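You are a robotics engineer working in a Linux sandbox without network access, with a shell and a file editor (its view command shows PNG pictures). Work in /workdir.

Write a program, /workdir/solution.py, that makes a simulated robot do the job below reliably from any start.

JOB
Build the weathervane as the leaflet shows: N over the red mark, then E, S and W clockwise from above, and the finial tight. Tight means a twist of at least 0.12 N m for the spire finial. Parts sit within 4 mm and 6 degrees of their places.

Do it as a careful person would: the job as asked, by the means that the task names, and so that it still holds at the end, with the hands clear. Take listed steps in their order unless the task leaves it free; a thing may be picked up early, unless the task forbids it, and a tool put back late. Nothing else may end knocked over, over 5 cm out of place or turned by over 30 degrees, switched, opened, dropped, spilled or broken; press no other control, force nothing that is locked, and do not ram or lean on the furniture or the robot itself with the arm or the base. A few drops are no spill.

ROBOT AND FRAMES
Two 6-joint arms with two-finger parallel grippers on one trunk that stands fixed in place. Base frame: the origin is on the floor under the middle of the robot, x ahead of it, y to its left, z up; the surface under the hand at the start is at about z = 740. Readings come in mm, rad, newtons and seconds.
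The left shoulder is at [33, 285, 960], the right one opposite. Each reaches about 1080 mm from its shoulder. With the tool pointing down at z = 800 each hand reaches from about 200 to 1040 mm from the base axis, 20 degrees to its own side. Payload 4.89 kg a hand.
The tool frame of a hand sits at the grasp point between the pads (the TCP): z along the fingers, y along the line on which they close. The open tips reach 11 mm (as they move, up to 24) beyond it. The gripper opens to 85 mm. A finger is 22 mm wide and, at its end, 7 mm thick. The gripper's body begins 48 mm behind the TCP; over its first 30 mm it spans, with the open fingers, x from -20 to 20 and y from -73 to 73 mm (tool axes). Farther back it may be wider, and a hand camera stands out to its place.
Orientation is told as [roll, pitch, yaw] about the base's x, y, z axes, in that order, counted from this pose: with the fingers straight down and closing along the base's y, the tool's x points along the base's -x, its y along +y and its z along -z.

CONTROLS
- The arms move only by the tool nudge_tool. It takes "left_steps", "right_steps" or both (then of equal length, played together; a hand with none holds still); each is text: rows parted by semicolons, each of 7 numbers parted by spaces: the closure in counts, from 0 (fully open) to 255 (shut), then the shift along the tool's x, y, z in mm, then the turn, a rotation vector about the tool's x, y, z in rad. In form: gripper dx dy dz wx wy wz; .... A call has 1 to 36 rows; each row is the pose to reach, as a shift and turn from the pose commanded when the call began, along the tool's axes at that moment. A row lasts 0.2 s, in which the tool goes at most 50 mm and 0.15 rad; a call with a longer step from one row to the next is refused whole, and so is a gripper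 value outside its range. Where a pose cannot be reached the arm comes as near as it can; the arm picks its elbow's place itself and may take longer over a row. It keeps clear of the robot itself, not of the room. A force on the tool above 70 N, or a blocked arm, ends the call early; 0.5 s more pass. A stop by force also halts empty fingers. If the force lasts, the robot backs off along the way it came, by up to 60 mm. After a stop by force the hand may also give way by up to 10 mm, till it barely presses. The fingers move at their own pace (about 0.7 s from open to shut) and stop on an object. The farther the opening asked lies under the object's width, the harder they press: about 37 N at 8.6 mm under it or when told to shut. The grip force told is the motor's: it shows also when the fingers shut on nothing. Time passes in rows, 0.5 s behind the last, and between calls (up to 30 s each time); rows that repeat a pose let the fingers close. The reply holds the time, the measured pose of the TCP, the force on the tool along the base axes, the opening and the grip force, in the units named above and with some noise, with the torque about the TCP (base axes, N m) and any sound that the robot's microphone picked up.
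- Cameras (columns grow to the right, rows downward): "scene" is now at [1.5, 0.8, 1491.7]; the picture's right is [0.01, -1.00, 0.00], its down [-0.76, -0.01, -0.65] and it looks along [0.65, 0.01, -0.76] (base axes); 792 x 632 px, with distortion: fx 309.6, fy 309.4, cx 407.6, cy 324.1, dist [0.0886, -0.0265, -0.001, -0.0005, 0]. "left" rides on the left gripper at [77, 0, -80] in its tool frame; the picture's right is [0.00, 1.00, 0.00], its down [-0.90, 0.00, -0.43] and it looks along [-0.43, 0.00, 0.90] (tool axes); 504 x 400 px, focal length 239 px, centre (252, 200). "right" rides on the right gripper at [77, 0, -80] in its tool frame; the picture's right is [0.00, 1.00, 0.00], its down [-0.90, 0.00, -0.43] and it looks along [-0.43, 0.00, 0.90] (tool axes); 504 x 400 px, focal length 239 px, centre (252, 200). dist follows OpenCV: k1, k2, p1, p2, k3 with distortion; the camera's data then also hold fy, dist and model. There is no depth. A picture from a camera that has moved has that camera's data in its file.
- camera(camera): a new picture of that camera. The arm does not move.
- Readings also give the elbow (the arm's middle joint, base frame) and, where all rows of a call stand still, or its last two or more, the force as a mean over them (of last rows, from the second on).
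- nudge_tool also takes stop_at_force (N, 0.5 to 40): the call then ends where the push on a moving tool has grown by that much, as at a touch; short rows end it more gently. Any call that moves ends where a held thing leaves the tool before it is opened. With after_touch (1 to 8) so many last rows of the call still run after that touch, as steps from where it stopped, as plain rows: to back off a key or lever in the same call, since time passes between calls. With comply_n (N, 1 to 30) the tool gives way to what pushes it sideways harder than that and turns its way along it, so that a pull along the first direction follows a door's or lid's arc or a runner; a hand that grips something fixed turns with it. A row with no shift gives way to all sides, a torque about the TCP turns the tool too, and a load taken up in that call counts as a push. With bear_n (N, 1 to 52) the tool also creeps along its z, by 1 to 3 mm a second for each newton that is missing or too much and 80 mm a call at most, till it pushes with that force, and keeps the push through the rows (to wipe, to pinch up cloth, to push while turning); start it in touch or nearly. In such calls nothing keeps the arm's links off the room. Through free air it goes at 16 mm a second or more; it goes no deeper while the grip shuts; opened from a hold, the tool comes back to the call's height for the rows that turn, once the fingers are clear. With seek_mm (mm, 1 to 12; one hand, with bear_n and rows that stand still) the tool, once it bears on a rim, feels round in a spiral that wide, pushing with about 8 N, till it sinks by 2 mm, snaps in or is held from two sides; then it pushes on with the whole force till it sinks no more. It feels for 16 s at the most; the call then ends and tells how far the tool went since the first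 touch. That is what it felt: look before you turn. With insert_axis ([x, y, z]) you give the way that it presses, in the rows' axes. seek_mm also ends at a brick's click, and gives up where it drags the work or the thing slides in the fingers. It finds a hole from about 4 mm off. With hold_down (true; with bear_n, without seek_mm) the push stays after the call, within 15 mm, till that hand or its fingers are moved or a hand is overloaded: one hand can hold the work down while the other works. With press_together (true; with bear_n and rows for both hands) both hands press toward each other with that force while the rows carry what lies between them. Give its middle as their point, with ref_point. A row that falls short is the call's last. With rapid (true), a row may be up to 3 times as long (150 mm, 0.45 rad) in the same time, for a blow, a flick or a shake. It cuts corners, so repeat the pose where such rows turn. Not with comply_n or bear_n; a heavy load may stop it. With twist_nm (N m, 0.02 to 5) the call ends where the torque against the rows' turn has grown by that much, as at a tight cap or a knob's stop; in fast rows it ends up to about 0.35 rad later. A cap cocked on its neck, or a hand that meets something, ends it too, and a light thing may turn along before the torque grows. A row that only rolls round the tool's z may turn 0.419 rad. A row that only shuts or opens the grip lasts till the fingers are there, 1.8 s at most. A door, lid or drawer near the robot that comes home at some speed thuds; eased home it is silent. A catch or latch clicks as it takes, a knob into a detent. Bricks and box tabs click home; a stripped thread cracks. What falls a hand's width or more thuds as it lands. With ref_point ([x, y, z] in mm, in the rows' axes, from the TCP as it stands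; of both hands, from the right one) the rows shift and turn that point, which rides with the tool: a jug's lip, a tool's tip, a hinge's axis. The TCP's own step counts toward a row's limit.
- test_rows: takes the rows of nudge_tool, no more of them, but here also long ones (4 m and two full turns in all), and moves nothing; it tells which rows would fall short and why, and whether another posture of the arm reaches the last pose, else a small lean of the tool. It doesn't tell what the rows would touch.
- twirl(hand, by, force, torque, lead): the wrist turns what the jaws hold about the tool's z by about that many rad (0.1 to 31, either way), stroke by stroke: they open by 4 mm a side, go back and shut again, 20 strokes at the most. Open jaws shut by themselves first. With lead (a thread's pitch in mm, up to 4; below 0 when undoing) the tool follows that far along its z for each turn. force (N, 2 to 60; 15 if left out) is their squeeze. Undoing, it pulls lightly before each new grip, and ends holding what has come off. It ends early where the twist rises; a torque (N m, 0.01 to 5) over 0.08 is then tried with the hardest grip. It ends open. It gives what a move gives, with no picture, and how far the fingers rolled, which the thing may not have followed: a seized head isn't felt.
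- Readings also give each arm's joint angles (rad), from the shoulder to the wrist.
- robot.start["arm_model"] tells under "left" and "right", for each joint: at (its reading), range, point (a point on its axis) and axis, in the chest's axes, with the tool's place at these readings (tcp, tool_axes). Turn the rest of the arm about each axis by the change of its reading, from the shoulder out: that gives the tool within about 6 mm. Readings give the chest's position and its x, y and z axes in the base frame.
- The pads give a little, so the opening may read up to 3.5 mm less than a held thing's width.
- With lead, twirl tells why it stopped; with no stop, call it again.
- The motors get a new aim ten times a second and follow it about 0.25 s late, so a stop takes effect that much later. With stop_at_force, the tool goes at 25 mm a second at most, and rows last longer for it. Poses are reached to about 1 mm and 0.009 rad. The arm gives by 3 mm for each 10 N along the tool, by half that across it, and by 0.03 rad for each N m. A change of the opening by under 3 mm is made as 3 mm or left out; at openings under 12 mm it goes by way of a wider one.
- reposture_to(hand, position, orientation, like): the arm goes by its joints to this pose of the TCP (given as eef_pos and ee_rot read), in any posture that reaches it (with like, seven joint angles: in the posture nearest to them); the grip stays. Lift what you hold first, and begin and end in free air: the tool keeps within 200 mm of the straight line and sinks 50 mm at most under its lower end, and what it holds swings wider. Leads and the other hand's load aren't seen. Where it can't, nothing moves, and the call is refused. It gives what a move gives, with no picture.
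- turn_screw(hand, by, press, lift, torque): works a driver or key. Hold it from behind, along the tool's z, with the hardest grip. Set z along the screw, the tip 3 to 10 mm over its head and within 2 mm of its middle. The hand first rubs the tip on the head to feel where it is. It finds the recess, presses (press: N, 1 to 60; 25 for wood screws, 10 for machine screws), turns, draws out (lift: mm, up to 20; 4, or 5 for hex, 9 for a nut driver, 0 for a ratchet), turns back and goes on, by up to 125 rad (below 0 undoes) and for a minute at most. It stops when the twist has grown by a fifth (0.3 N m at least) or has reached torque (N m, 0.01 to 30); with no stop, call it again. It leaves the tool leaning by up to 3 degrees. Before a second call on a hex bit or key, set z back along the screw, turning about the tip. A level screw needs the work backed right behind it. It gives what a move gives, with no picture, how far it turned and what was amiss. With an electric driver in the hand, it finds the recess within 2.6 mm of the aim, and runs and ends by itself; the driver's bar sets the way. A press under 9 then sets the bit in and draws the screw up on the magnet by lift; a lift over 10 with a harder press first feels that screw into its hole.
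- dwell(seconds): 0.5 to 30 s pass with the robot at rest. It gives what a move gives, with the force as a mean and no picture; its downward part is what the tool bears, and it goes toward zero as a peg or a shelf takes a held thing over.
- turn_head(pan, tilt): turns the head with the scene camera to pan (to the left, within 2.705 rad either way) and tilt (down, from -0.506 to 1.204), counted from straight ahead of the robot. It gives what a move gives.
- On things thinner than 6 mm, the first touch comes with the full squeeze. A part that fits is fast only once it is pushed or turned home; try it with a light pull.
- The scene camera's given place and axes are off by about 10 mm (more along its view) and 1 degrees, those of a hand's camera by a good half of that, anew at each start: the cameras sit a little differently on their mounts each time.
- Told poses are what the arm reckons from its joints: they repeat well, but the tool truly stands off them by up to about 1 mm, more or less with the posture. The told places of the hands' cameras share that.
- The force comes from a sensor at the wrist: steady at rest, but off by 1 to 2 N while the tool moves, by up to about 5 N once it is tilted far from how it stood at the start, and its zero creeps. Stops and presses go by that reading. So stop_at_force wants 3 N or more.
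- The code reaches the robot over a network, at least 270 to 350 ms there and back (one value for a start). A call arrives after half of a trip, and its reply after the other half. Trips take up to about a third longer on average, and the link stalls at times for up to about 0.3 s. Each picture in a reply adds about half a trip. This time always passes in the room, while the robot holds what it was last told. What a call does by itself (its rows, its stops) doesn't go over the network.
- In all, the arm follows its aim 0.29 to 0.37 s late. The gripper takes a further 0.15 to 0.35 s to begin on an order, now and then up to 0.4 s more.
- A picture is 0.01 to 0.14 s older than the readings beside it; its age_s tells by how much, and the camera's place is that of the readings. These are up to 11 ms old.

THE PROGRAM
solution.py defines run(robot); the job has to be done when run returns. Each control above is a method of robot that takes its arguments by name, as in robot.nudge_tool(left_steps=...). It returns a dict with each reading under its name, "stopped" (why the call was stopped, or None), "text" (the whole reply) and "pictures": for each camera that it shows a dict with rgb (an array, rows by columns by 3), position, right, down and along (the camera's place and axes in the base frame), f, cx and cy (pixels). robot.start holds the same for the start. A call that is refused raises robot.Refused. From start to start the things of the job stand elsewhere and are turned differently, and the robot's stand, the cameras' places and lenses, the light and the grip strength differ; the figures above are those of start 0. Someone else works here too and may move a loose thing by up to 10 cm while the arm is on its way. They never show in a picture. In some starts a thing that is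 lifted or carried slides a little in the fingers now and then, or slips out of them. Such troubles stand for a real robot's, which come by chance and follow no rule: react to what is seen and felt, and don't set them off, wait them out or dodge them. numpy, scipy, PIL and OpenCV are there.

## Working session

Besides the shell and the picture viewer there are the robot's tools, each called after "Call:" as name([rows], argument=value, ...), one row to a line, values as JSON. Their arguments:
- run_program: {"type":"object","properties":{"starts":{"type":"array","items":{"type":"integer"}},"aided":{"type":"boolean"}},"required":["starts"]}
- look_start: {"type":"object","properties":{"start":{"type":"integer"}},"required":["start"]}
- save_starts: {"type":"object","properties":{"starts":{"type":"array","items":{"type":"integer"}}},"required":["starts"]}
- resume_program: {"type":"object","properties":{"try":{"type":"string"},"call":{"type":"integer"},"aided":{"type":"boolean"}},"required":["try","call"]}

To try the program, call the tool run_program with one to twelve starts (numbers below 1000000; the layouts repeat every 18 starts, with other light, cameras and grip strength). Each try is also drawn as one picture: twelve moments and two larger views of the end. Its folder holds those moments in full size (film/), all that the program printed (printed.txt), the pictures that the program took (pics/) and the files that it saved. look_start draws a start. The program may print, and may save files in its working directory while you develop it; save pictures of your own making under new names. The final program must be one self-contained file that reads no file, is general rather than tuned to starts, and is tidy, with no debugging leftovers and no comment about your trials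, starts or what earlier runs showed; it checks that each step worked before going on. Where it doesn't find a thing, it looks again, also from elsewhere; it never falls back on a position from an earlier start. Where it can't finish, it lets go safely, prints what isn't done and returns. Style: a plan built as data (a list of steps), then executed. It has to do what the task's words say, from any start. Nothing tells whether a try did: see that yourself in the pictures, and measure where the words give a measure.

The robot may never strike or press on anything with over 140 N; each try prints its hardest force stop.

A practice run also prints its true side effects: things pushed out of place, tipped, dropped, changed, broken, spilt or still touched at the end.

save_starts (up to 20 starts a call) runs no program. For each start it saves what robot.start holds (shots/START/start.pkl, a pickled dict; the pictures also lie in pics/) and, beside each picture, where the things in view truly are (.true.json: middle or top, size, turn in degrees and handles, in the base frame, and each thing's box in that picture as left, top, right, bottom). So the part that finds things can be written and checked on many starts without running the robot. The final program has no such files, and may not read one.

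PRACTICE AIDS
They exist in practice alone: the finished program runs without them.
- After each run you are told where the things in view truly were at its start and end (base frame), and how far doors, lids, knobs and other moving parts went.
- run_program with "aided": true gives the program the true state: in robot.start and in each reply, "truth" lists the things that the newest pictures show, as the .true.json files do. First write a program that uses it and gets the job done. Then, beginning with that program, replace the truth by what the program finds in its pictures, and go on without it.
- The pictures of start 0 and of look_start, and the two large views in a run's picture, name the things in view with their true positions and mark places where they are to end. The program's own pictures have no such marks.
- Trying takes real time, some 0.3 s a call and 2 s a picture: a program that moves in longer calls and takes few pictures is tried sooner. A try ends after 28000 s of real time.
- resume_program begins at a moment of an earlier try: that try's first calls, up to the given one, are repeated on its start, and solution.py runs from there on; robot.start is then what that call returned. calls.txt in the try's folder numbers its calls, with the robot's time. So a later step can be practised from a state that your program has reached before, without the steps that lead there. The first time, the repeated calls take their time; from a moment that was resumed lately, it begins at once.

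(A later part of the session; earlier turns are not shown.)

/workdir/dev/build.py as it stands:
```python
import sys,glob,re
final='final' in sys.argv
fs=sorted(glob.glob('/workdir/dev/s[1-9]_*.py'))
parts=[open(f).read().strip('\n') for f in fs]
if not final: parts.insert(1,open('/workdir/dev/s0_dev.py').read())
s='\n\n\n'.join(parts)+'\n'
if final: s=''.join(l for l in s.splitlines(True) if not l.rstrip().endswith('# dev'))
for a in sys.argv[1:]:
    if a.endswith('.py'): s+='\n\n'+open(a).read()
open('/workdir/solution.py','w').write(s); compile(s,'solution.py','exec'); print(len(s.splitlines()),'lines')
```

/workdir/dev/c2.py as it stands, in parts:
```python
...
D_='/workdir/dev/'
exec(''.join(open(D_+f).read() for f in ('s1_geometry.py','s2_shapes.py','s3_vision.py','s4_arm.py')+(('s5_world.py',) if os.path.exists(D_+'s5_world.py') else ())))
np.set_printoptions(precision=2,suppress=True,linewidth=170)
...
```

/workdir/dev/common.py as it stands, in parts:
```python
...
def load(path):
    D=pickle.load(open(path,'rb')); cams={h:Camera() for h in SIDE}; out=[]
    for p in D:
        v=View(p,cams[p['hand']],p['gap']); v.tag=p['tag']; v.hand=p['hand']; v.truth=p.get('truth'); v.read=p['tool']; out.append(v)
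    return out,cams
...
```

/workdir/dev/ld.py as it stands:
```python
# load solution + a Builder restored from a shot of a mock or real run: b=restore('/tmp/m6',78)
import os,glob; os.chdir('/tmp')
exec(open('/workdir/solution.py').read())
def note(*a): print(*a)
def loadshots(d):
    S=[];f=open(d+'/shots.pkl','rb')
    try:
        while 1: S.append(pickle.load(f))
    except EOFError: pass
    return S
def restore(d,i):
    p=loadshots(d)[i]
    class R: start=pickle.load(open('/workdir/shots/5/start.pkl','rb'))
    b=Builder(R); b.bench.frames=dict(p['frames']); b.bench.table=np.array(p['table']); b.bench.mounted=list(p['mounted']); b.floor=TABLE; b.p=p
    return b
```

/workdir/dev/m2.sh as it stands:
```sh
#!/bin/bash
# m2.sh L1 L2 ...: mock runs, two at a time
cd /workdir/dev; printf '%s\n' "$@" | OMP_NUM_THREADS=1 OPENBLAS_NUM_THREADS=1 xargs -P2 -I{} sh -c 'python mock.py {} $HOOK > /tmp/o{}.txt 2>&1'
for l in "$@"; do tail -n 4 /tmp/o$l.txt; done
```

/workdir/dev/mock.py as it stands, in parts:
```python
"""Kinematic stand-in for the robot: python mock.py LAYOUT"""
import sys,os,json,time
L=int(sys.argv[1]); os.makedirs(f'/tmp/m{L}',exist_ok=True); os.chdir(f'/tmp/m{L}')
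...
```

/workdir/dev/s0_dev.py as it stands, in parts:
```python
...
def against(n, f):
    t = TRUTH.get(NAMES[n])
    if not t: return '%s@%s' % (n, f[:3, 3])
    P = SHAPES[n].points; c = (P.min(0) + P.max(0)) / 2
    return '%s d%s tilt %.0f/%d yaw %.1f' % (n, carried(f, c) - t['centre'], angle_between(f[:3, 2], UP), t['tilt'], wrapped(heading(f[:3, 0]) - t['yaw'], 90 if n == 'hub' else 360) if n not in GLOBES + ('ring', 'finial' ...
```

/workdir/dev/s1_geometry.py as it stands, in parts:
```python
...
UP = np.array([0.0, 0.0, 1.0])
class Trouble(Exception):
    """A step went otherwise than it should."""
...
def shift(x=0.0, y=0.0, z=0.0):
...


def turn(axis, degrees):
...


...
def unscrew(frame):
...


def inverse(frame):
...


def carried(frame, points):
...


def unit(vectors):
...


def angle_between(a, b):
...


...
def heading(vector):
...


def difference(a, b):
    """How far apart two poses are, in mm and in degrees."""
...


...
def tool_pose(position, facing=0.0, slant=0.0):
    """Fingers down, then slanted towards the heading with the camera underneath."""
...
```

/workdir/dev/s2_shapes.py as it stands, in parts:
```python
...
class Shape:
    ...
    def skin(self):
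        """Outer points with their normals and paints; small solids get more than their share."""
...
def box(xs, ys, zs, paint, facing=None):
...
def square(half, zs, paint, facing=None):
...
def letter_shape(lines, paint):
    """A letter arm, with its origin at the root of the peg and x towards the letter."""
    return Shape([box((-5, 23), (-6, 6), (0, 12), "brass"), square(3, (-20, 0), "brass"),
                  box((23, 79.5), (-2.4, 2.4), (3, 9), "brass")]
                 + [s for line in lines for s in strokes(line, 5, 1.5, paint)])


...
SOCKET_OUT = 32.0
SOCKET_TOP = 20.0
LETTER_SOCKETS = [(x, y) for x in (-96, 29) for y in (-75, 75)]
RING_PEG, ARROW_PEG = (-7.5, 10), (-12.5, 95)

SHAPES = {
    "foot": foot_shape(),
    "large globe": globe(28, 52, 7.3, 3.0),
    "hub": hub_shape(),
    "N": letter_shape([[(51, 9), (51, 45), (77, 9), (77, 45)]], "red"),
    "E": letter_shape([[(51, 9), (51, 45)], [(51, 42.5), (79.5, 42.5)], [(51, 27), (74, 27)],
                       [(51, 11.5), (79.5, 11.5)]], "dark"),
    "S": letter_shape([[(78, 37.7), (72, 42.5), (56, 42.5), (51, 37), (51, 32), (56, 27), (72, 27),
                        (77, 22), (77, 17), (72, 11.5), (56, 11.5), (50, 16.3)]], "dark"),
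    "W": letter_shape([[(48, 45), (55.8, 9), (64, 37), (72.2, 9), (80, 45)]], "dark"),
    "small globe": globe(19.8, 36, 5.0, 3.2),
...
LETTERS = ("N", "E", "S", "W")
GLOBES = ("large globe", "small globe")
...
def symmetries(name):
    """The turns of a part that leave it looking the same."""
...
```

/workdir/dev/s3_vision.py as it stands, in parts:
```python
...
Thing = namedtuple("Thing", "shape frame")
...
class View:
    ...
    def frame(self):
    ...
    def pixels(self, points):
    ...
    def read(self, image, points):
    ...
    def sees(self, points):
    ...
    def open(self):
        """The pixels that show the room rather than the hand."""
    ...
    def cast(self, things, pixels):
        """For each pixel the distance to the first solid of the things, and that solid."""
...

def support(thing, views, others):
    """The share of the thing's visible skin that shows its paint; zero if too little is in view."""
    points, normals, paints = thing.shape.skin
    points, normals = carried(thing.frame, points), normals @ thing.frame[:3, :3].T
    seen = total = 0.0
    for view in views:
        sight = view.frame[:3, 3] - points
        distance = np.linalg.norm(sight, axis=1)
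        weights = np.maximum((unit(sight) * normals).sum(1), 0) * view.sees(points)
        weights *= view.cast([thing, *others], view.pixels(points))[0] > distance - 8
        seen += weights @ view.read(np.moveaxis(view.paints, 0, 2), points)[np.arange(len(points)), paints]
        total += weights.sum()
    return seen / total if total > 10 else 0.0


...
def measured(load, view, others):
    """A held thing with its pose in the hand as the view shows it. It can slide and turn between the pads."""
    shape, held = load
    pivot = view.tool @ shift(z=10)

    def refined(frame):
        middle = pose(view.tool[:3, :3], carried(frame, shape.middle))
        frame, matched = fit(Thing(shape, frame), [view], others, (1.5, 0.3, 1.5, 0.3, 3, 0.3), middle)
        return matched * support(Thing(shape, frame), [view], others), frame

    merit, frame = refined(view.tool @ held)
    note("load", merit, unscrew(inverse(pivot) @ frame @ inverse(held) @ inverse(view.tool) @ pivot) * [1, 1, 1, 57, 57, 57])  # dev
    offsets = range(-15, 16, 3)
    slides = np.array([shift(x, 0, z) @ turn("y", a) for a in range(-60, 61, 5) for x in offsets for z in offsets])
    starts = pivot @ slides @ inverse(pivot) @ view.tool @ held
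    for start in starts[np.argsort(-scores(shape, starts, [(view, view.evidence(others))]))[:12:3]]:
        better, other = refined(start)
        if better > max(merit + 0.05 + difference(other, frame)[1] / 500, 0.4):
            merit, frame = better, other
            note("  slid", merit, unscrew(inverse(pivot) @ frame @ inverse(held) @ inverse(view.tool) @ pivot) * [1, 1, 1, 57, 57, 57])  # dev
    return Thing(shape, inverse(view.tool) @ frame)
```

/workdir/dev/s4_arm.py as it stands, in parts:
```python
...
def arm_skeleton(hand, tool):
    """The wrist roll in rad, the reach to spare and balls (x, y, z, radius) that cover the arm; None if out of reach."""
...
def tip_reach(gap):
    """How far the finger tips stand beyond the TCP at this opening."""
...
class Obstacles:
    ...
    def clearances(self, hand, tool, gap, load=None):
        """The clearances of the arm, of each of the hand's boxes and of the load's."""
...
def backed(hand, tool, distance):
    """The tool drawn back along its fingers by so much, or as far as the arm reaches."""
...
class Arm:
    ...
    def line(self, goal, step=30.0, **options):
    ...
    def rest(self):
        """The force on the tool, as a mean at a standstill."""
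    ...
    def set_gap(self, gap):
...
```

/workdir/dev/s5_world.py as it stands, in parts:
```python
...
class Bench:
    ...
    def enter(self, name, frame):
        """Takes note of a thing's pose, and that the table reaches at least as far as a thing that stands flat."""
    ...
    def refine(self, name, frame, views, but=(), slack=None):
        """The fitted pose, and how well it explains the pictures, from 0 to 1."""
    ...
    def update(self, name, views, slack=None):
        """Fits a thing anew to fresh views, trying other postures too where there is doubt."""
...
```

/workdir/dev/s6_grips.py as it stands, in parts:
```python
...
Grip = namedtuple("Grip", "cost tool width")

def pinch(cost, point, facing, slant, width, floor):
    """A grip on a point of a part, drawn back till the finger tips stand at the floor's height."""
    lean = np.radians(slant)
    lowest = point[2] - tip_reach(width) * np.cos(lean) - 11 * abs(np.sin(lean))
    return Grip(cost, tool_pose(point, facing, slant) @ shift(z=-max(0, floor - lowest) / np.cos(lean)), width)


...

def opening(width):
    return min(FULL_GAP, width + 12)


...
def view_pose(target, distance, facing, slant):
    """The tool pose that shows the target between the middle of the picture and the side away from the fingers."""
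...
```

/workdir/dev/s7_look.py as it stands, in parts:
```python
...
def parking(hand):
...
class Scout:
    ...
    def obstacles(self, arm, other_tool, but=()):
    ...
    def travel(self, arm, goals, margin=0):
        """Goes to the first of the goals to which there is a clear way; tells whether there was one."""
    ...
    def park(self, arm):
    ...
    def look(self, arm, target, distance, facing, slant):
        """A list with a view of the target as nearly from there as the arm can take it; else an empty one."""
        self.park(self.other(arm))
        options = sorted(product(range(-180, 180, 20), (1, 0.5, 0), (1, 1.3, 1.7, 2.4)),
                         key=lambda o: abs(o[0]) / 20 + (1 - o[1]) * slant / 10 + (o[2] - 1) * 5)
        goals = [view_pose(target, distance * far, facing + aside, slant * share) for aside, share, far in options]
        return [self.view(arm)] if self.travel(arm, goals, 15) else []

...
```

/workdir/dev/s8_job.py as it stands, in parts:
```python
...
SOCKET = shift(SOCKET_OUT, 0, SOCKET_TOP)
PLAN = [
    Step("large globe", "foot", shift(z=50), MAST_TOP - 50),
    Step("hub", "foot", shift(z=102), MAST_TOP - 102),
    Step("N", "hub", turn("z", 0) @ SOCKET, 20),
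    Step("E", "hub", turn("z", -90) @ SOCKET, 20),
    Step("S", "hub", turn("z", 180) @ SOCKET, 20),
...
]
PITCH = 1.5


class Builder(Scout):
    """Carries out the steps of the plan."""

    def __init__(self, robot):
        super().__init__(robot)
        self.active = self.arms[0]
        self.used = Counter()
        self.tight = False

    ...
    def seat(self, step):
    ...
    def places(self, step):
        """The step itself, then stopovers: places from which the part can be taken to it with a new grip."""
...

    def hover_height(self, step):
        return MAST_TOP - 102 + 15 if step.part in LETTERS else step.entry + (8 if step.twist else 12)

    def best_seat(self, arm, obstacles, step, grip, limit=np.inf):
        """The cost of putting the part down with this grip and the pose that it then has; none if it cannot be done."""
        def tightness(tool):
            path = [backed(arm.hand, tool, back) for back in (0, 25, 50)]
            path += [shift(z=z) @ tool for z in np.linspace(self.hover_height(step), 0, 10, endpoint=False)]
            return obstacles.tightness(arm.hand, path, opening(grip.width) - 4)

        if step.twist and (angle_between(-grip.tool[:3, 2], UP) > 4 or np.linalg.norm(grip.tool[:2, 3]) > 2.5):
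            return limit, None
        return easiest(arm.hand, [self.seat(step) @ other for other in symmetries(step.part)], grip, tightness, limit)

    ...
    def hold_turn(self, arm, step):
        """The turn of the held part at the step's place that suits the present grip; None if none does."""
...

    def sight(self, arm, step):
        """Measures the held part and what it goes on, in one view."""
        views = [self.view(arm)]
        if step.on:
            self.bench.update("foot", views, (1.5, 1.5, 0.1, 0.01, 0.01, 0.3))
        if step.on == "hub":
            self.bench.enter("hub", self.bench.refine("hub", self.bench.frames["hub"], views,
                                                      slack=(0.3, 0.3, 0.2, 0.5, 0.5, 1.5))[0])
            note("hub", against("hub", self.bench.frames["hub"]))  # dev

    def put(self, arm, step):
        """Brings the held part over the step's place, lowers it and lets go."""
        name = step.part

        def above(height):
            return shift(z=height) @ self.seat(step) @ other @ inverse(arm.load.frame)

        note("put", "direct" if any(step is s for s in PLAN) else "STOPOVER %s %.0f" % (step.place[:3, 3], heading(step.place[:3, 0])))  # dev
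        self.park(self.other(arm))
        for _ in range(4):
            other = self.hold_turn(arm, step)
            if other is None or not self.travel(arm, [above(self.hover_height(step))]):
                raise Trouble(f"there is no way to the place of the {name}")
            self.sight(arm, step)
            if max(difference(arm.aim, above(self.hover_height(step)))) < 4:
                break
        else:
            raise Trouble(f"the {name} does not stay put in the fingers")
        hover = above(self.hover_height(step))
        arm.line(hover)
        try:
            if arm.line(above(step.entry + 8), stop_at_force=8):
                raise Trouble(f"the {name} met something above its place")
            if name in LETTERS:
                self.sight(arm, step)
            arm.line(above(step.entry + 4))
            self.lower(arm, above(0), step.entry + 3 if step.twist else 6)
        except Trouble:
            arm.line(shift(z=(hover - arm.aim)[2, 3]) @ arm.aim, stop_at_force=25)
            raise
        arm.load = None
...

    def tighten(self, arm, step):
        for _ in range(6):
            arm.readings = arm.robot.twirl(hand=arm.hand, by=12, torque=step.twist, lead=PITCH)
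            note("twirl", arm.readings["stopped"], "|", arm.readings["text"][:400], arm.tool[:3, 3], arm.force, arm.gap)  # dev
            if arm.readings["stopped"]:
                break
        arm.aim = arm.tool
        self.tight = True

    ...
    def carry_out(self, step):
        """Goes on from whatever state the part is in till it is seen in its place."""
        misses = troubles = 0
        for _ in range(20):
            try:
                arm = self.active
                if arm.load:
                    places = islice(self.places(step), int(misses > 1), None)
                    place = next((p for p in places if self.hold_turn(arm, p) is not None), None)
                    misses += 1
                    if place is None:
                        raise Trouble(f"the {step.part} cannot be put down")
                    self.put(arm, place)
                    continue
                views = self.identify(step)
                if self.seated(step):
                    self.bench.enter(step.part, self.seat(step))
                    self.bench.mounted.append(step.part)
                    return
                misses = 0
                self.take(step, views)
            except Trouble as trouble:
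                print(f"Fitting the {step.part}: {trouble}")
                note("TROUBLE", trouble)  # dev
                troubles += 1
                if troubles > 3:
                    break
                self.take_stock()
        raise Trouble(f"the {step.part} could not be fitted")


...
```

```bash
cd /workdir/dev && mkdir -p bak2 && cp s[0-9]*.py bak2/ && python - <<'E'
import re
def sub(f,a,b,n=1):
    s=open(f).read(); assert s.count(a)>=1,(f,a); open(f,'w').write(s.replace(a,b) if n==0 else s.replace(a,b,n))
sub('s2_shapes.py','''box((-5, 23), (-6, 6), (0, 12), "brass"), square(3, (-20, 0), "brass"),
                  box((23, 79.5), (-2.4, 2.4), (3, 9), "brass")]''','''box((-5.2, 22.3), (-6, 6), (0, 11.8), "brass"), square(3, (-PEG, 0), "brass"),
                  box((22.3, 78.5), (-2.4, 2.4), (3, 9), "brass")]''')
sub('s2_shapes.py','SOCKET_TOP = 20.0\n','SOCKET_TOP = 20.0\nPEG = 18.0\n')
sub('s2_shapes.py','[[(51, 9), (51, 45), (77, 9), (77, 45)]]','[[(50.7, 9.3), (50.7, 44.4), (77.1, 9.3), (77.1, 44.4)]]')
sub('s2_shapes.py','''[[(51, 9), (51, 45)], [(51, 42.5), (79.5, 42.5)], [(51, 27), (74, 27)],
                       [(51, 11.5), (79.5, 11.5)]]''','''[[(50.6, 8.4), (50.6, 46)], [(50.6, 43.5), (78.5, 43.5)], [(50.6, 27.2), (73, 27.2)],
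                       [(50.6, 10.9), (78.5, 10.9)]]''')
sub('s2_shapes.py','''[[(78, 37.7), (72, 42.5), (56, 42.5), (51, 37), (51, 32), (56, 27), (72, 27),
                        (77, 22), (77, 17), (72, 11.5), (56, 11.5), (50, 16.3)]]''','''[[(78.1, 38.4), (71.9, 43.4), (55.4, 43.4), (50.2, 37.7), (50.2, 32.4), (55.4, 27.2),
                        (71.9, 27.2), (77.1, 22), (77.1, 16.7), (71.9, 11), (55.4, 11), (49.2, 16)]]''')
sub('s2_shapes.py','[[(48, 45), (55.8, 9), (64, 37), (72.2, 9), (80, 45)]]','[[(47.5, 44.7), (55.3, 9.4), (63.5, 36.8), (71.7, 9.4), (79.5, 44.7)]]')

# grips
s=open('s6_grips.py').read()
a=s.index('def pinch'); b=s.index('def opening')
s=s[:a]+'''def pinch(cost, point, facing, slant, width, floor, edge=0):
    """A grip on a point of a part, drawn back till the finger tips stand at the floor's height.

    The point lies `edge` from the middle of the pads, towards their lower edge.
    """
    lean = np.radians(slant)
    lowest = point[2] - tip_reach(width) * np.cos(lean) - (11 - edge) * abs(np.sin(lean))
    back = max(0, floor - lowest) / np.cos(lean)
    return Grip(cost, tool_pose(point, facing, slant) @ shift(-edge * np.sign(slant), 0, -back), width)


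def rolled(plain, height, angles):
    """The grips for a part that lies turned by such angles about a line along its x at this height."""
    return [grip._replace(cost=grip.cost + 30, tool=shift(z=height) @ turn("x", angle) @ shift(z=-height) @ grip.tool)
            for grip in plain for angle in angles]


@lru_cache(maxsize=None)
def grips(name):
    """The tool poses in which a part can be held, in its own frame."""
    if name in GLOBES:
        width, back = (56, 7) if name == "large globe" else (39, 11)
        return [Grip(abs(slant) / 8, tool_pose(SHAPES[name].middle, 0, slant) @ shift(z=-back), width)
                for slant in (0, 20, 30, 37, 44, 52, 65, 80, -52, -65, -80)]
    if name == "hub":
        return [pinch(slant / 8 + floor, (0, 0, 14), 0, slant, 77, floor)
                for slant in (0, 20, 35, 42, 50) for floor in (3, 6, 9)]
    if name in LETTERS:
        return ([pinch(abs(slant) / 2 + facing / 30, (7, 0, 6), facing, slant, 12, 1.8)
                 for facing in (0, 180) for slant in (0, 12, -12)]
                + rolled([pinch(abs(slant) / 10, (17 + abs(slant) / 8, 0, 6), facing, slant, 12, 1.8, abs(slant) / 7)
                          for facing in (0, 180) for slant in (0, 25, -25, 45, -45)], 6, (90, -90)))
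    if name == "arrow":
        return ([pinch(abs(slant) / 3 + floor, (0, 0, 22), facing, slant, 17, floor)
                 for facing in (0, 180) for slant in (0, 15, -15) for floor in (3, 9)]
                + rolled([pinch(abs(slant) / 10, (x, 0, 22.3), facing, slant, 6, 15.6, abs(slant) / 7)
                          for x in (-30, 30) for facing in (0, 180) for slant in (0, 30, -30)], 22.3, (90, -90)))
    width = 22 if name == "ring" else 23
    return [pinch(cost, (0, 0, 6), 0, slant, width, floor, edge)
            for cost, slant, floor, edge in ((0, 0, 1.8, 0), (8, 20, 1.8, 5), (15, 45, 1.8, 8), (15, -45, 1.8, 8),
                                             (20, 45, -0.4, 2), (20, -45, -0.4, 2))]


'''+s[b:]
open('s6_grips.py','w').write(s)

# look: more slants
sub('s7_look.py','''product(range(-180, 180, 20), (1, 0.5, 0), (1, 1.3, 1.7, 2.4)),
                         key=lambda o: abs(o[0]) / 20 + (1 - o[1]) * slant / 10 + (o[2] - 1) * 5)
        goals = [view_pose(target, distance * far, facing + aside, slant * share) for aside, share, far in options]''',
'''product(range(-180, 180, 20), {slant, 0, 15, 25, 45}, (1, 1.3, 1.7, 2.4)),
                         key=lambda o: abs(o[0]) / 20 + abs(o[1] - slant) / 10 + (o[2] - 1) * 5)
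        goals = [view_pose(target, distance * far, facing + aside, lean) for aside, lean, far in options]''')

# visibility guard
sub('s3_vision.py','''def support(thing, views, others):
    """The share of the thing's visible skin that shows its paint; zero if too little is in view."""
    points, normals, paints = thing.shape.skin
    points, normals = carried(thing.frame, points), normals @ thing.frame[:3, :3].T
    seen = total = 0.0
    for view in views:
        sight = view.frame[:3, 3] - points
        distance = np.linalg.norm(sight, axis=1)
        weights = np.maximum((unit(sight) * normals).sum(1), 0) * view.sees(points)
        weights *= view.cast([thing, *others], view.pixels(points))[0] > distance - 8
        seen +=''','''def exposure(thing, view, others):
    """How well the view shows each point of the thing's skin."""
    points, normals = carried(thing.frame, thing.shape.skin[0]), thing.shape.skin[1] @ thing.frame[:3, :3].T
    sight = view.frame[:3, 3] - points
    in_front = view.cast([thing, *others], view.pixels(points))[0] > np.linalg.norm(sight, axis=1) - 8
    return np.maximum((unit(sight) * normals).sum(1), 0) * view.sees(points) * in_front


def support(thing, views, others):
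    """The share of the thing's visible skin that shows its paint; zero if too little is in view."""
    points, paints = carried(thing.frame, thing.shape.skin[0]), thing.shape.skin[2]
    seen = total = 0.0
    for view in views:
        weights = exposure(thing, view, others)
        seen +=''')
sub('s3_vision.py','''    pivot = view.tool @ shift(z=10)
''','''    pivot = view.tool @ shift(z=10)
    shown, whole = (exposure(Thing(shape, view.tool @ held), view, hiding).sum() for hiding in (others, []))
    if shown < 0.6 * whole:
        note("load hidden")  # dev
        return load
''')

# job
s=open('s8_job.py').read()
s=s.replace('@ SOCKET, 20)','@ SOCKET, PEG)')
s=s.replace('PITCH = 1.5\n','''PITCH = 1.5
FEELERS = [np.eye(4), shift(x=1.3), shift(x=-1.3), shift(y=1) @ turn("z", 2.5), shift(y=-1) @ turn("z", -2.5)]
''')
a=s.index('    def hover_height'); b=s.index('    def best_seat'); s=s[:a]+s[b:]
s=s.replace('''            path = [backed(arm.hand, tool, back) for back in (0, 25, 50)]
            path += [shift(z=z) @ tool for z in np.linspace(self.hover_height(step), 0, 10, endpoint=False)]
''','''            path = [shift(z=z) @ tool for z in np.linspace(2.5, hover_height(step), 3 + int(step.entry / 25))]
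            path += [backed(arm.hand, path[0], back) for back in (25, 50)]
''')
s=s.replace('''class Builder(Scout):''','''def hover_height(step):
    return step.entry + (8 if step.twist else 12)


class Builder(Scout):''')
a=s.index('    def sight'); b=s.index('    def tighten')
s=s[:a]+'''    def sight(self, arm, step):
        """Measures the held part and what it goes on, in one view."""
        views = [self.view(arm)]
        if step.on:
            self.bench.update("foot", views, (1.5, 1.5, 0.1, 0.01, 0.01, 0.3))
        if step.on == "hub":
            self.bench.enter("hub", self.bench.refine("hub", self.bench.frames["hub"], views,
                                                      slack=(0.6, 0.6, 0.15, 0.8, 0.8, 1.5))[0])
            note("hub", against("hub", self.bench.frames["hub"]))  # dev

    def put(self, arm, step, feeler):
        """Brings the held part over the step's place, a little aside if so told; lets go if it goes home."""
        name, hover = step.part, hover_height(step)

        def above(height):
            return shift(z=height) @ self.seat(step) @ other @ feeler @ inverse(arm.load.frame)

        note("put", "direct" if any(step is s for s in PLAN) else "STOPOVER %s %.0f" % (step.place[:3, 3], heading(step.place[:3, 0])), unscrew(feeler)[:2])  # dev
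        self.park(self.other(arm))
        for _ in range(4):
            other = self.hold_turn(arm, step)
            planned = None if other is None else above(hover)
            if other is None or not self.travel(arm, [planned @ aside for aside in VANTAGES]):
                raise Trouble(f"there is no way to the place of the {name}")
            self.sight(arm, step)
            if max(difference(planned, above(hover))) < 5:
                break
        else:
            raise Trouble(f"the {name} does not stay put in the fingers")
        top = above(hover)
        if (arm.line(top, stop_at_force=8) or arm.line(above(step.entry + 4), stop_at_force=8)
                or not self.lower(arm, above(0), step.entry + 3 if step.twist else 6)):
            note("MISS")  # dev
            arm.line(shift(z=(top - arm.aim)[2, 3]) @ arm.aim, stop_at_force=25)
            return
        arm.load = None
        self.bench.enter(name, self.seat(step))
        if step.twist:
            self.tighten(arm, step)
        arm.set_gap(opening(arm.width) - 4)
        arm.line(backed(arm.hand, arm.aim, 50), stop_at_force=15)

    def lower(self, arm, home, within):
        """Lowers the held part; tells whether it bears on something no higher than so much above its seat."""
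        free, height = arm.rest(), np.inf
        for depth in (2.5, 4, 4, 4):
            stopped = arm.line(shift(z=-depth) @ home, 2, stop_at_force=11)
            before, height = height, (arm.tool - home)[2, 3]
            note("lower", bool(stopped), arm.force - free, (arm.tool - home)[:3, 3])  # dev
            if height < within and (stopped or (arm.rest() - free)[2] > 3):
                return True
            if before - height < 3:
                break
        return False

'''+s[b:]
s=s.replace('''turn("z", -2.5)]
''','''turn("z", -2.5)]
VANTAGES = [shift(-12, 18), shift(-12, -18), shift(-15), np.eye(4)]
''')
s=s.replace('''islice(self.places(step), int(misses > 1), None)''','''islice(self.places(step), int(misses >= len(FEELERS)), None)''')
s=s.replace('''                    misses += 1
                    if place is None:
                        raise Trouble(f"the {step.part} cannot be put down")
                    self.put(arm, place)
''','''                    if place is None:
                        raise Trouble(f"the {step.part} cannot be put down")
                    self.put(arm, place, FEELERS[misses % len(FEELERS)])
                    misses += 1
''')
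s=s.replace('range(20):\n            try','range(40):\n            try').replace('troubles > 3','troubles > 5')
open('s8_job.py','w').write(s)
E
sed -i 's/^import sys,os,json,time/import sys,os,json,time/' mock.py; python build.py && time ./m2.sh 3 11 && grep -E "move|TROUBLE|MISS|STOP|no way|hidden" /tmp/m3/log.txt /tmp/m11/log.txt
```

```text
1644 lines
Fitting the N: there is no grip for the N
Fitting the N: there is no grip for the N
Not done: the N could not be fitted
3 calls 124 rows 1042 pics 74 77s off [0.1, 0.1, 287.7, 176.3, 320.2, 214.5, 203.9, 363.9, 403.8, 293.4]
11 calls 239 rows 1580 pics 93 85s off [0.1, 0.2, 0.3, 0.0, 0.2, 0.3, 0.1, 0.1, 0.1, 0.2]
/tmp/m3/log.txt:[19] move large globe left 10.86 4 slant 44
/tmp/m3/log.txt:[26] move hub left 19.10 11 slant 42
/tmp/m3/log.txt:[33] TROUBLE there is no grip for the N
/tmp/m3/log.txt:[41] TROUBLE there is no grip for the N
/tmp/m3/log.txt:[49] TROUBLE there is no grip for the N
/tmp/m3/log.txt:[57] TROUBLE there is no grip for the N
/tmp/m3/log.txt:[65] TROUBLE there is no grip for the N
/tmp/m3/log.txt:[73] TROUBLE there is no grip for the N
/tmp/m11/log.txt:[19] move large globe left 9.98 4 slant 44
/tmp/m11/log.txt:[26] move hub left 18.49 10 slant 42
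/tmp/m11/log.txt:[33] move N right 31.36 4 slant 12
/tmp/m11/log.txt:[40] move E right 28.86 2 slant 12
/tmp/m11/log.txt:[47] move S right 25.60 2 slant 12
/tmp/m11/log.txt:[54] move W right 26.42 2 slant 12
/tmp/m11/log.txt:[61] move small globe left 25.59 2 slant 30
/tmp/m11/log.txt:[68] move ring left 16.71 0 slant 0
/tmp/m11/log.txt:[75] move arrow left 24.25 7 slant 0
/tmp/m11/log.txt:[82] move finial left 45.70 1 slant 20
/tmp/m11/log.txt:[84] put STOPOVER [520. 360. 740.] 0 [0. 0.]
/tmp/m11/log.txt:[87] move finial left 33.66 0 slant 0
real	1m25.966s
user	2m30.899s
sys	0m1.737s
```

```bash
cd /workdir/dev && cat > t1.py <<'E'
exec(open('/workdir/dev/ld.py').read())
b=restore('/tmp/m3',33)
print({n:(f[:3,3].round(),round(heading(f[:3,0]))) for n,f in b.bench.frames.items()}, b.bench.table)
for st in PLAN[2:6]:
  name=st.part
  for arm in b.arms:
    ob=b.obstacles(arm,parking(b.other(arm).hand)[0],[name])
    for k,g in enumerate(grips(name)[:6]):
        T=b.bench.frames[name]@g.tool; S=b.seat(st)@g.tool
        def cl(t):
            c=ob.clearances(arm.hand,t,24); return '%.0f@%d'%(c.min(),c.argmin())
        print(name,arm.hand,k,'pick',[cl(t) for t in (T,T@shift(z=-55),shift(z=45)@T)],'put',[cl(t) for t in (shift(z=2.5)@S,shift(z=30)@S)])
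E
python t1.py
```

```text
{'foot': (array([835.,  34., 740.]), -29), 'leaflet': (array([1100., -313.,  740.]), -104), 'globe board': (array([887., 358., 740.]), -83), 'letter board': (array([ 810., -224.,  740.]), -92), 'arrow': (array([980., 383., 772.]), -83), 'N': (array([ 884., -255.,  777.]), -92), 'W': (array([ 888., -131.,  777.]), -92), 'E': (array([ 738., -125.,  776.]), -92), 'S': (array([ 734., -250.,  777.]), -92), 'small globe': (array([971., 108., 741.]), 52), 'finial': (array([731., 210., 740.]), -45), 'ring': (array([896., 366., 768.]), -2), 'large globe': (array([835.,  34., 790.]), -29), 'hub': (array([835.,  34., 842.]), -29)} [[ 384.  -760. ]
 [1245.9  544. ]]
N left 0 pick ['-inf@0', '-inf@0', '-inf@0'] put ['5@0', '-inf@0']
N left 1 pick ['-inf@0', '-inf@0', '-inf@0'] put ['0@1', '4@1']
N left 2 pick ['-inf@0', '-inf@0', '-inf@0'] put ['-inf@0', '-inf@0']
N left 3 pick ['-inf@0', '-inf@0', '-inf@0'] put ['-inf@0', '-inf@0']
N left 4 pick ['-inf@0', '-inf@0', '-inf@0'] put ['-inf@0', '-inf@0']
N left 5 pick ['-inf@0', '-inf@0', '-inf@0'] put ['-inf@0', '-inf@0']
N right 0 pick ['5@12', '25@1', '25@1'] put ['-inf@0', '-inf@0']
N right 1 pick ['6@7', '25@1', '25@1'] put ['0@1', '4@1']
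N right 2 pick ['6@12', '25@1', '25@1'] put ['-inf@0', '-inf@0']
N right 3 pick ['5@7', '25@1', '25@1'] put ['-inf@0', '-inf@0']
N right 4 pick ['6@7', '25@1', '25@1'] put ['-inf@0', '-inf@0']
N right 5 pick ['6@12', '25@1', '25@1'] put ['0@1', '4@1']
E left 0 pick ['5@7', '25@1', '25@1'] put ['7@12', '18@1']
E left 1 pick ['5@7', '25@1', '25@1'] put ['0@1', '4@1']
E left 2 pick ['6@7', '-inf@0', '2@0'] put ['9@12', '25@1']
E left 3 pick ['5@12', '25@1', '25@1'] put ['7@7', '18@1']
E left 4 pick ['6@12', '-inf@0', '2@0'] put ['9@7', '25@1']
E left 5 pick ['5@12', '25@1', '25@1'] put ['0@1', '4@1']
E right 0 pick ['5@7', '25@1', '25@1'] put ['7@12', '18@1']
E right 1 pick ['5@7', '25@1', '25@1'] put ['-inf@0', '-inf@0']
E right 2 pick ['6@7', '25@1', '25@1'] put ['9@12', '25@1']
E right 3 pick ['5@12', '25@1', '25@1'] put ['7@7', '18@1']
E right 4 pick ['6@12', '25@1', '25@1'] put ['9@7', '25@1']
E right 5 pick ['5@12', '25@1', '25@1'] put ['-inf@0', '-inf@0']
S left 0 pick ['-inf@0', '-inf@0', '-inf@0'] put ['-inf@0', '-inf@0']
S left 1 pick ['-inf@0', '-inf@0', '-inf@0'] put ['-inf@0', '-inf@0']
S left 2 pick ['-inf@0', '-inf@0', '-inf@0'] put ['-inf@0', '-inf@0']
S left 3 pick ['-inf@0', '-inf@0', '-inf@0'] put ['7@7', '18@1']
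S left 4 pick ['-inf@0', '-inf@0', '-inf@0'] put ['9@7', '25@1']
S left 5 pick ['-inf@0', '-inf@0', '-inf@0'] put ['0@1', '4@1']
S right 0 pick ['5@12', '25@1', '25@1'] put ['7@12', '18@1']
S right 1 pick ['5@7', '25@1', '25@1'] put ['-inf@0', '-inf@0']
S right 2 pick ['6@7', '25@1', '25@1'] put ['9@12', '25@1']
S right 3 pick ['5@7', '25@1', '25@1'] put ['7@7', '18@1']
S right 4 pick ['6@12', '25@1', '25@1'] put ['9@7', '25@1']
S right 5 pick ['5@12', '25@1', '25@1'] put ['-inf@0', '-inf@0']
W left 0 pick ['-inf@0', '-inf@0', '-inf@0'] put ['7@7', '18@1']
W left 1 pick ['-inf@0', '-inf@0', '-inf@0'] put ['0@1', '4@1']
W left 2 pick ['-inf@0', '-inf@0', '-inf@0'] put ['9@12', '25@1']
W left 3 pick ['-inf@0', '-inf@0', '-inf@0'] put ['7@12', '18@1']
W left 4 pick ['-inf@0', '-inf@0', '-inf@0'] put ['9@7', '25@1']
W left 5 pick ['-inf@0', '-inf@0', '-inf@0'] put ['0@1', '4@1']
W right 0 pick ['5@7', '25@1', '25@1'] put ['-inf@0', '-inf@0']
W right 1 pick ['6@7', '18@0', '23@0'] put ['0@1', '4@1']
W right 2 pick ['7@12', '25@1', '25@1'] put ['-inf@0', '-inf@0']
W right 3 pick ['5@12', '25@1', '25@1'] put ['-inf@0', '-inf@0']
W right 4 pick ['7@7', '25@1', '25@1'] put ['-inf@0', '-inf@0']
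W right 5 pick ['6@12', '18@0', '23@0'] put ['0@1', '4@1']
```

```bash
cd /workdir/dev && python - <<'E'
s=open('s6_grips.py').read()
a='''        return ([pinch(abs(slant) / 2 + facing / 30, (7, 0, 6), facing, slant, 12, 1.8)
                 for facing in (0, 180) for slant in (0, 12, -12)]
'''
b='''        return ([pinch(cost + facing / 30, (x, 0, 6), facing, -slant if facing else slant, 12, floor)
                 for cost, x, slant, floor in ((0, 7, 0, 1.8), (8, 7, -12, 1.8), (14, 13, 8, 1.8), (25, 21, 14, -5))
                 for facing in (0, 180)]
'''
assert a in s; open('s6_grips.py','w').write(s.replace(a,b))
E
python build.py && time ./m2.sh 3 7 && grep -E "move|TROUBLE|MISS|STOP|no way|hidden" /tmp/m3/log.txt /tmp/m7/log.txt
```

```text
1645 lines
Fitting the arrow: there is no grip for the arrow
Fitting the arrow: there is no grip for the arrow
Not done: the arrow could not be fitted
3 calls 250 rows 2014 pics 118 142s off [0.1, 0.1, 0.2, 0.2, 0.2, 0.1, 0.3, 0.1, 403.8, 293.4]
Fitting the small globe: there is no grip for the small globe
Fitting the small globe: there is no grip for the small globe
Not done: the small globe could not be fitted
7 calls 202 rows 1575 pics 102 205s off [0.1, 0.0, 0.1, 0.3, 0.3, 0.1, 241.7, 324.7, 373.3, 374.1]
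/tmp/m3/log.txt:[19] move large globe left 10.86 4 slant 44
/tmp/m3/log.txt:[26] move hub left 19.10 11 slant 42
/tmp/m3/log.txt:[33] move N right 52.93 4 slant 8
/tmp/m3/log.txt:[40] move E right 34.62 3 slant 12
/tmp/m3/log.txt:[47] move S right 34.99 2 slant 12
/tmp/m3/log.txt:[54] move W right 63.40 6 slant 14
/tmp/m3/log.txt:[63] move small globe left 34.08 3 slant 37
/tmp/m3/log.txt:[70] move ring left 17.06 0 slant 0
/tmp/m3/log.txt:[77] TROUBLE there is no grip for the arrow
/tmp/m3/log.txt:[85] TROUBLE there is no grip for the arrow
/tmp/m3/log.txt:[93] TROUBLE there is no grip for the arrow
/tmp/m3/log.txt:[101] TROUBLE there is no grip for the arrow
/tmp/m3/log.txt:[109] TROUBLE there is no grip for the arrow
/tmp/m3/log.txt:[117] TROUBLE there is no grip for the arrow
/tmp/m7/log.txt:[19] move large globe right 10.86 4 slant 44
/tmp/m7/log.txt:[26] move hub right 23.93 8 slant 35
/tmp/m7/log.txt:[33] move N right 33.33 3 slant 12
/tmp/m7/log.txt:[40] move E right 35.47 0 slant 0
/tmp/m7/log.txt:[47] move S right 33.76 0 slant 0
/tmp/m7/log.txt:[54] move W right 30.89 2 slant 12
/tmp/m7/log.txt:[61] TROUBLE there is no grip for the small globe
/tmp/m7/log.txt:[69] TROUBLE there is no grip for the small globe
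/tmp/m7/log.txt:[77] TROUBLE there is no grip for the small globe
/tmp/m7/log.txt:[85] TROUBLE there is no grip for the small globe
/tmp/m7/log.txt:[93] TROUBLE there is no grip for the small globe
/tmp/m7/log.txt:[101] TROUBLE there is no grip for the small globe
real	3m26.086s
user	4m41.800s
sys	0m2.643s
```

```bash
cd /workdir/dev && sed -n '/\[5[7-9]\]/,/\[62\]/p' /tmp/m7/log.txt | head -30; cat > t1.py <<'E'
exec(open('/workdir/dev/ld.py').read())
def why(d,i,st,hands=('left','right'),n=99):
  b=restore(d,i); name=st.part
  print({n:(f[:3,3].round(),round(heading(f[:3,0])),round(angle_between(f[:3,2],UP))) for n,f in b.bench.frames.items() if n in (name,'foot','leaflet','globe board')}, b.bench.table)
  for arm in b.arms:
    if arm.hand not in hands: continue
    ob=b.obstacles(arm,parking(b.other(arm).hand)[0],[name])
    for k,g in enumerate(grips(name)[:n]):
        def cl(ts):
            cs=[ob.clearances(arm.hand,t,opening(g.width)) for t in ts]; c=min(cs,key=lambda c:c.min()); return (c.min(),'%.0f@%d'%(c.min(),c.argmin()))
        pick=max(cl([T,T@shift(z=-55),shift(z=45)@T]) for T in [b.bench.frames[name]@o@g.tool for o in symmetries(name)])
        put=max(cl([shift(z=2.5)@S,shift(z=hover_height(st))@S]) for S in [b.seat(st)@o@g.tool for o in symmetries(name)])
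        print(name,arm.hand,k,'pick',pick[1],'put',put[1])
if __name__=='__main__':
  why('/tmp/m3',77,PLAN[8],('left',),12); why('/tmp/m7',61,PLAN[6])
E
cp t1.py why.py; python t1.py
```

```text
[57] load 0.78 [ 0.  0. -0.  0. -0.  0.]
[57] update 1 0.92 [0.1 0. ] foot d[-0.  -0.1  0. ] tilt 0/0 yaw -0.0
[57] hub hub d[-0.1 -0.   0. ] tilt 0/0 yaw 0.0
[57] right stop touch [ 0.5  0.  -2.5] [0 0 0]
[57] lower True [0 0 0] [-0. -0.  0.]
[59] update 2 0.81 [0.1 0.3] W d[-0.  -0.   0.1] tilt 0/0 yaw 0.0
[59] letter [40 15 15 91]
[61] update 2 0.80 [0.2 1.1] small globe d[-0.   0.   0.1] tilt 7/0 yaw 0.0
[61] bore 0.60 1.00
[61] update 2 0.81 [1.8 5.8] small globe d[-0.   0.   0.1] tilt 0/0 yaw 0.0
[61] TROUBLE there is no grip for the small globe
[67] check 0.88 foot d[ 0. -0.  0.] tilt 0/0 yaw -0.0
[67] check 0.98 leaflet d[ 4.1 -1.3  0.4] tilt 0/0 yaw 0.0
[67] check 0.97 globe board d[ 0.  -0.   0.1] tilt 0/0 yaw -0.0
[67] check 0.72 letter board d[-0.  0.  0.] tilt 0/0 yaw -0.0
[67] check 0.79 arrow d[ 0.1 -0.   0.1] tilt 0/0 yaw 0.0
[67] check 0.85 small globe d[ 0.2  0.  -0.1] tilt 1/0 yaw 0.0
[67] check 0.90 finial d[-0.  -0.1  0.4] tilt 0/0 yaw 0.0
[67] check 0.97 ring d[0.  0.  0.1] tilt 1/0 yaw 0.0
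[69] update 2 0.82 [0.1 0.7] small globe d[-0.  -0.   0.1] tilt 0/0 yaw 0.0
[69] bore 0.60 1.00
[69] update 2 0.81 [1.8 5.8] small globe d[-0.   0.   0.1] tilt 0/0 yaw 0.0
[69] TROUBLE there is no grip for the small globe
[75] check 0.88 foot d[ 0. -0.  0.] tilt 0/0 yaw -0.0
[75] check 0.98 leaflet d[ 4.1 -1.3  0.4] tilt 0/0 yaw 0.0
[75] check 0.97 globe board d[ 0.  -0.   0.1] tilt 0/0 yaw -0.0
[75] check 0.72 letter board d[-0.  0.  0.] tilt 0/0 yaw -0.0
[75] check 0.80 arrow d[ 0.1 -0.   0.1] tilt 0/0 yaw 0.0
[75] check 0.85 small globe d[ 0.1  0.  -0.1] tilt 1/0 yaw 0.0
[75] check 0.89 finial d[ 0.  -0.1  0.4] tilt 0/0 yaw 0.0
{'foot': (array([835.,  34., 740.]), -29, 0), 'leaflet': (array([1100., -313.,  740.]), -104, 0), 'globe board': (array([887., 358., 740.]), -83, 0), 'arrow': (array([980., 383., 772.]), -83, 0)} [[ 384.  -760. ]
 [1245.9  544. ]]
arrow left 0 pick -inf@0 put 7@12
arrow left 1 pick -inf@0 put 10@0
arrow left 2 pick -62@0 put 8@7
arrow left 3 pick -64@0 put 11@12
arrow left 4 pick -inf@0 put -inf@0
arrow left 5 pick -inf@0 put -inf@0
arrow left 6 pick -inf@0 put -inf@0
arrow left 7 pick -inf@0 put -inf@0
arrow left 8 pick -inf@0 put -inf@0
arrow left 9 pick -inf@0 put -inf@0
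arrow left 10 pick -62@0 put -inf@0
arrow left 11 pick -64@0 put -inf@0
{'foot': (array([846., -99., 740.]), 173, 0), 'leaflet': (array([1101., -312.,  740.]), -104, 0), 'globe board': (array([879., 183., 740.]), -73, 0), 'small globe': (array([954.,  73., 740.]), 42, 6)} [[ 384.  -760. ]
 [1245.8  544. ]]
small globe left 0 pick -inf@0 put -inf@0
small globe left 1 pick 0@7 put 0@1
small globe left 2 pick 0@7 put 8@1
small globe left 3 pick 0@7 put 10@12
small globe left 4 pick 0@7 put 8@11
small globe left 5 pick 0@5 put 4@16
small globe left 6 pick -14@5 put 0@2
small globe left 7 pick -76@0 put 0@2
small globe left 8 pick 0@12 put 4@11
small globe left 9 pick -10@0 put 0@2
small globe left 10 pick -76@0 put 0@2
small globe right 0 pick -inf@0 put 0@1
small globe right 1 pick -inf@0 put 0@1
small globe right 2 pick -inf@0 put 8@1
small globe right 3 pick -28@0 put 10@12
small globe right 4 pick -50@0 put 8@11
small globe right 5 pick -44@0 put 4@16
small globe right 6 pick -29@0 put 0@2
small globe right 7 pick -81@0 put 0@2
small globe right 8 pick -44@0 put 4@11
small globe right 9 pick -29@0 put 0@2
small globe right 10 pick -inf@0 put 0@2
```

```bash
cd /workdir/dev && cat > t1.py <<'E'
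exec(open('/workdir/dev/ld.py').read())
b=restore('/tmp/m7',62); name='small globe'; arm=b.arms[0]
print({n:(f[:3,3].round(),round(heading(f[:3,0]))) for n,f in b.bench.frames.items()})
ob=b.obstacles(arm,parking('right')[0],[name])
for k in (2,4):
  g=grips(name)[k]
  for o in symmetries(name)[:24]:
    T=b.bench.frames[name]@o@g.tool
    cs=[ob.clearances('left',t,opening(g.width)) for t in (T,T@shift(z=-55),shift(z=45)@T)]
    if cs[0][0]>-99: print(k,round(heading(T[:3,2])),['%.0f@%d'%(c.min(),c.argmin()) for c in cs])
E
python t1.py; python - <<'E'
import pickle,json,glob
D=pickle.load(open('/workdir/runs/008_start25/data.pkl','rb'))
t={}
for p in D: 
    tr=p.get('truth') or []
    t.update(tr if isinstance(tr,dict) else {x['name']:x for x in tr})
print({k:v['centre'] for k,v in t.items()})
TT={}
for f in glob.glob('/workdir/shots/7/pics/*.true.json'):
    j=json.load(open(f)); TT.update({t['name']:t['centre'] for t in (j if isinstance(j,list) else j['things'])})
print(TT)
E
```

```text
{'foot': (array([846., -99., 740.]), 173), 'leaflet': (array([1101., -312.,  740.]), -104), 'globe board': (array([879., 183., 740.]), -73), 'letter board': (array([ 729., -405.,  740.]), -118), 'arrow': (array([967., 224., 772.]), -73), 'small globe': (array([956.,  74., 740.]), 41), 'finial': (array([638., 130., 740.]), -9), 'ring': (array([887., 193., 768.]), 36), 'large globe': (array([846., -99., 790.]), 173), 'hub': (array([846., -99., 842.]), 173), 'N': (array([814., -95., 862.]), 173), 'E': (array([850., -67., 862.]), 83), 'S': (array([ 878., -103.,  862.]), -7), 'W': (array([ 842., -131.,  862.]), -97)}
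2 41 ['-26@0', '-17@0', '-6@0']
2 -79 ['0@10', '8@8', '16@8']
2 -64 ['0@10', '16@8', '13@8']
2 -49 ['0@7', '23@8', '15@8']
2 -34 ['0@7', '25@1', '16@8']
2 -19 ['0@7', '22@16', '21@8']
2 -4 ['0@7', '2@16', '22@16']
2 11 ['-8@0', '-1@0', '5@0']
2 26 ['-27@0', '-18@0', '-6@0']
4 41 ['-54@0', '-45@0', '-39@0']
4 -94 ['0@2', '0@7', '3@0']
4 -79 ['0@10', '0@9', '12@9']
4 -64 ['0@5', '14@10', '10@10']
4 -49 ['0@7', '25@1', '13@10']
4 -34 ['0@7', '25@1', '17@8']
4 -19 ['0@7', '22@7', '22@8']
4 -4 ['0@5', '1@16', '4@16']
4 11 ['-12@0', '0@16', '-12@0']
4 26 ['-41@0', '-21@0', '-39@0']
{'weathervane foot': [846.0, -99.0, 850.0], 'large globe': [640.0, -103.0, 766.0], 'compass hub': [732.0, 89.0, 753.0], 'small globe': [956.0, 74.0, 758.0], 'nylon bearing ring': [887.0, 193.0, 774.0], 'wind arrow': [965.0, 228.0, 793.0], 'north arm': [764.0, -499.0, 789.0], 'east arm': [690.0, -318.0, 789.0], 'south arm': [631.0, -429.0, 789.0], 'west arm': [822.0, -390.0, 789.0], 'spire finial': [638.0, 130.0, 762.0], 'letter board': [729.0, -405.0, 758.0], 'globe board': [879.0, 183.0, 766.0], 'weathervane leaflet': [1036.0, -435.0, 873.0]}
{'weathervane foot': [846.0, -99.0, 850.0], 'large globe': [640.0, -103.0, 766.0], 'compass hub': [732.0, 89.0, 753.0], 'small globe': [956.0, 74.0, 758.0], 'nylon bearing ring': [887.0, 193.0, 774.0], 'wind arrow': [965.0, 228.0, 793.0], 'north arm': [764.0, -499.0, 789.0], 'east arm': [690.0, -318.0, 789.0], 'south arm': [631.0, -429.0, 789.0], 'west arm': [822.0, -390.0, 789.0], 'spire finial': [638.0, 130.0, 762.0], 'letter board': [729.0, -405.0, 758.0], 'globe board': [879.0, 183.0, 766.0]}
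```

```bash
cd /workdir/dev && cat > t1.py <<'E'
exec(open('/workdir/dev/ld.py').read())
b=restore('/tmp/m7',62); name='small globe'
arm=b.arms[0]
ob=b.obstacles(arm,parking('right')[0],[name]); c0=carried(b.bench.frames[name],SHAPES[name].middle)
R=[]
for h in range(-180,180,5):
  for s in (-60,-50,-44,-37,-30,-20,12,20,30,37,44,52):
    for back in (8,11,15):
      for op in (45,51):
        T=tool_pose(c0,h,s)@shift(z=-back)
        if arm_skeleton('left',T) is None: continue
        c=ob.clearances('left',T,op); c2=ob.clearances('left',T,39)
        R.append((min(c.min(),c2.min()),c.argmin(),h,s,back,op))
R.sort(reverse=True)
for r in R[:25]: print('%.1f'%r[0],r[1:])
E
python t1.py
```

```text
0.0 (np.int64(16), 130, -20, 15, 45)
0.0 (np.int64(16), 130, -30, 15, 45)
0.0 (np.int64(16), 130, -30, 11, 45)
0.0 (np.int64(16), 130, -30, 8, 45)
0.0 (np.int64(16), 130, -37, 15, 45)
0.0 (np.int64(16), 130, -37, 11, 45)
0.0 (np.int64(16), 130, -37, 8, 45)
0.0 (np.int64(16), 125, -30, 15, 45)
0.0 (np.int64(16), 125, -30, 11, 45)
0.0 (np.int64(16), 125, -30, 8, 45)
0.0 (np.int64(16), 125, -37, 15, 45)
0.0 (np.int64(16), 125, -37, 11, 45)
0.0 (np.int64(16), 125, -37, 8, 45)
0.0 (np.int64(16), 125, -44, 15, 51)
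0.0 (np.int64(16), 125, -44, 15, 45)
0.0 (np.int64(16), 125, -44, 11, 51)
0.0 (np.int64(16), 125, -44, 11, 45)
0.0 (np.int64(16), 125, -44, 8, 45)
0.0 (np.int64(16), 120, -44, 15, 45)
0.0 (np.int64(16), 120, -44, 11, 45)
0.0 (np.int64(16), 120, -44, 8, 45)
0.0 (np.int64(16), 120, -50, 15, 45)
0.0 (np.int64(16), 120, -50, 11, 45)
0.0 (np.int64(16), 120, -50, 8, 45)
0.0 (np.int64(15), 130, -20, 15, 51)
```

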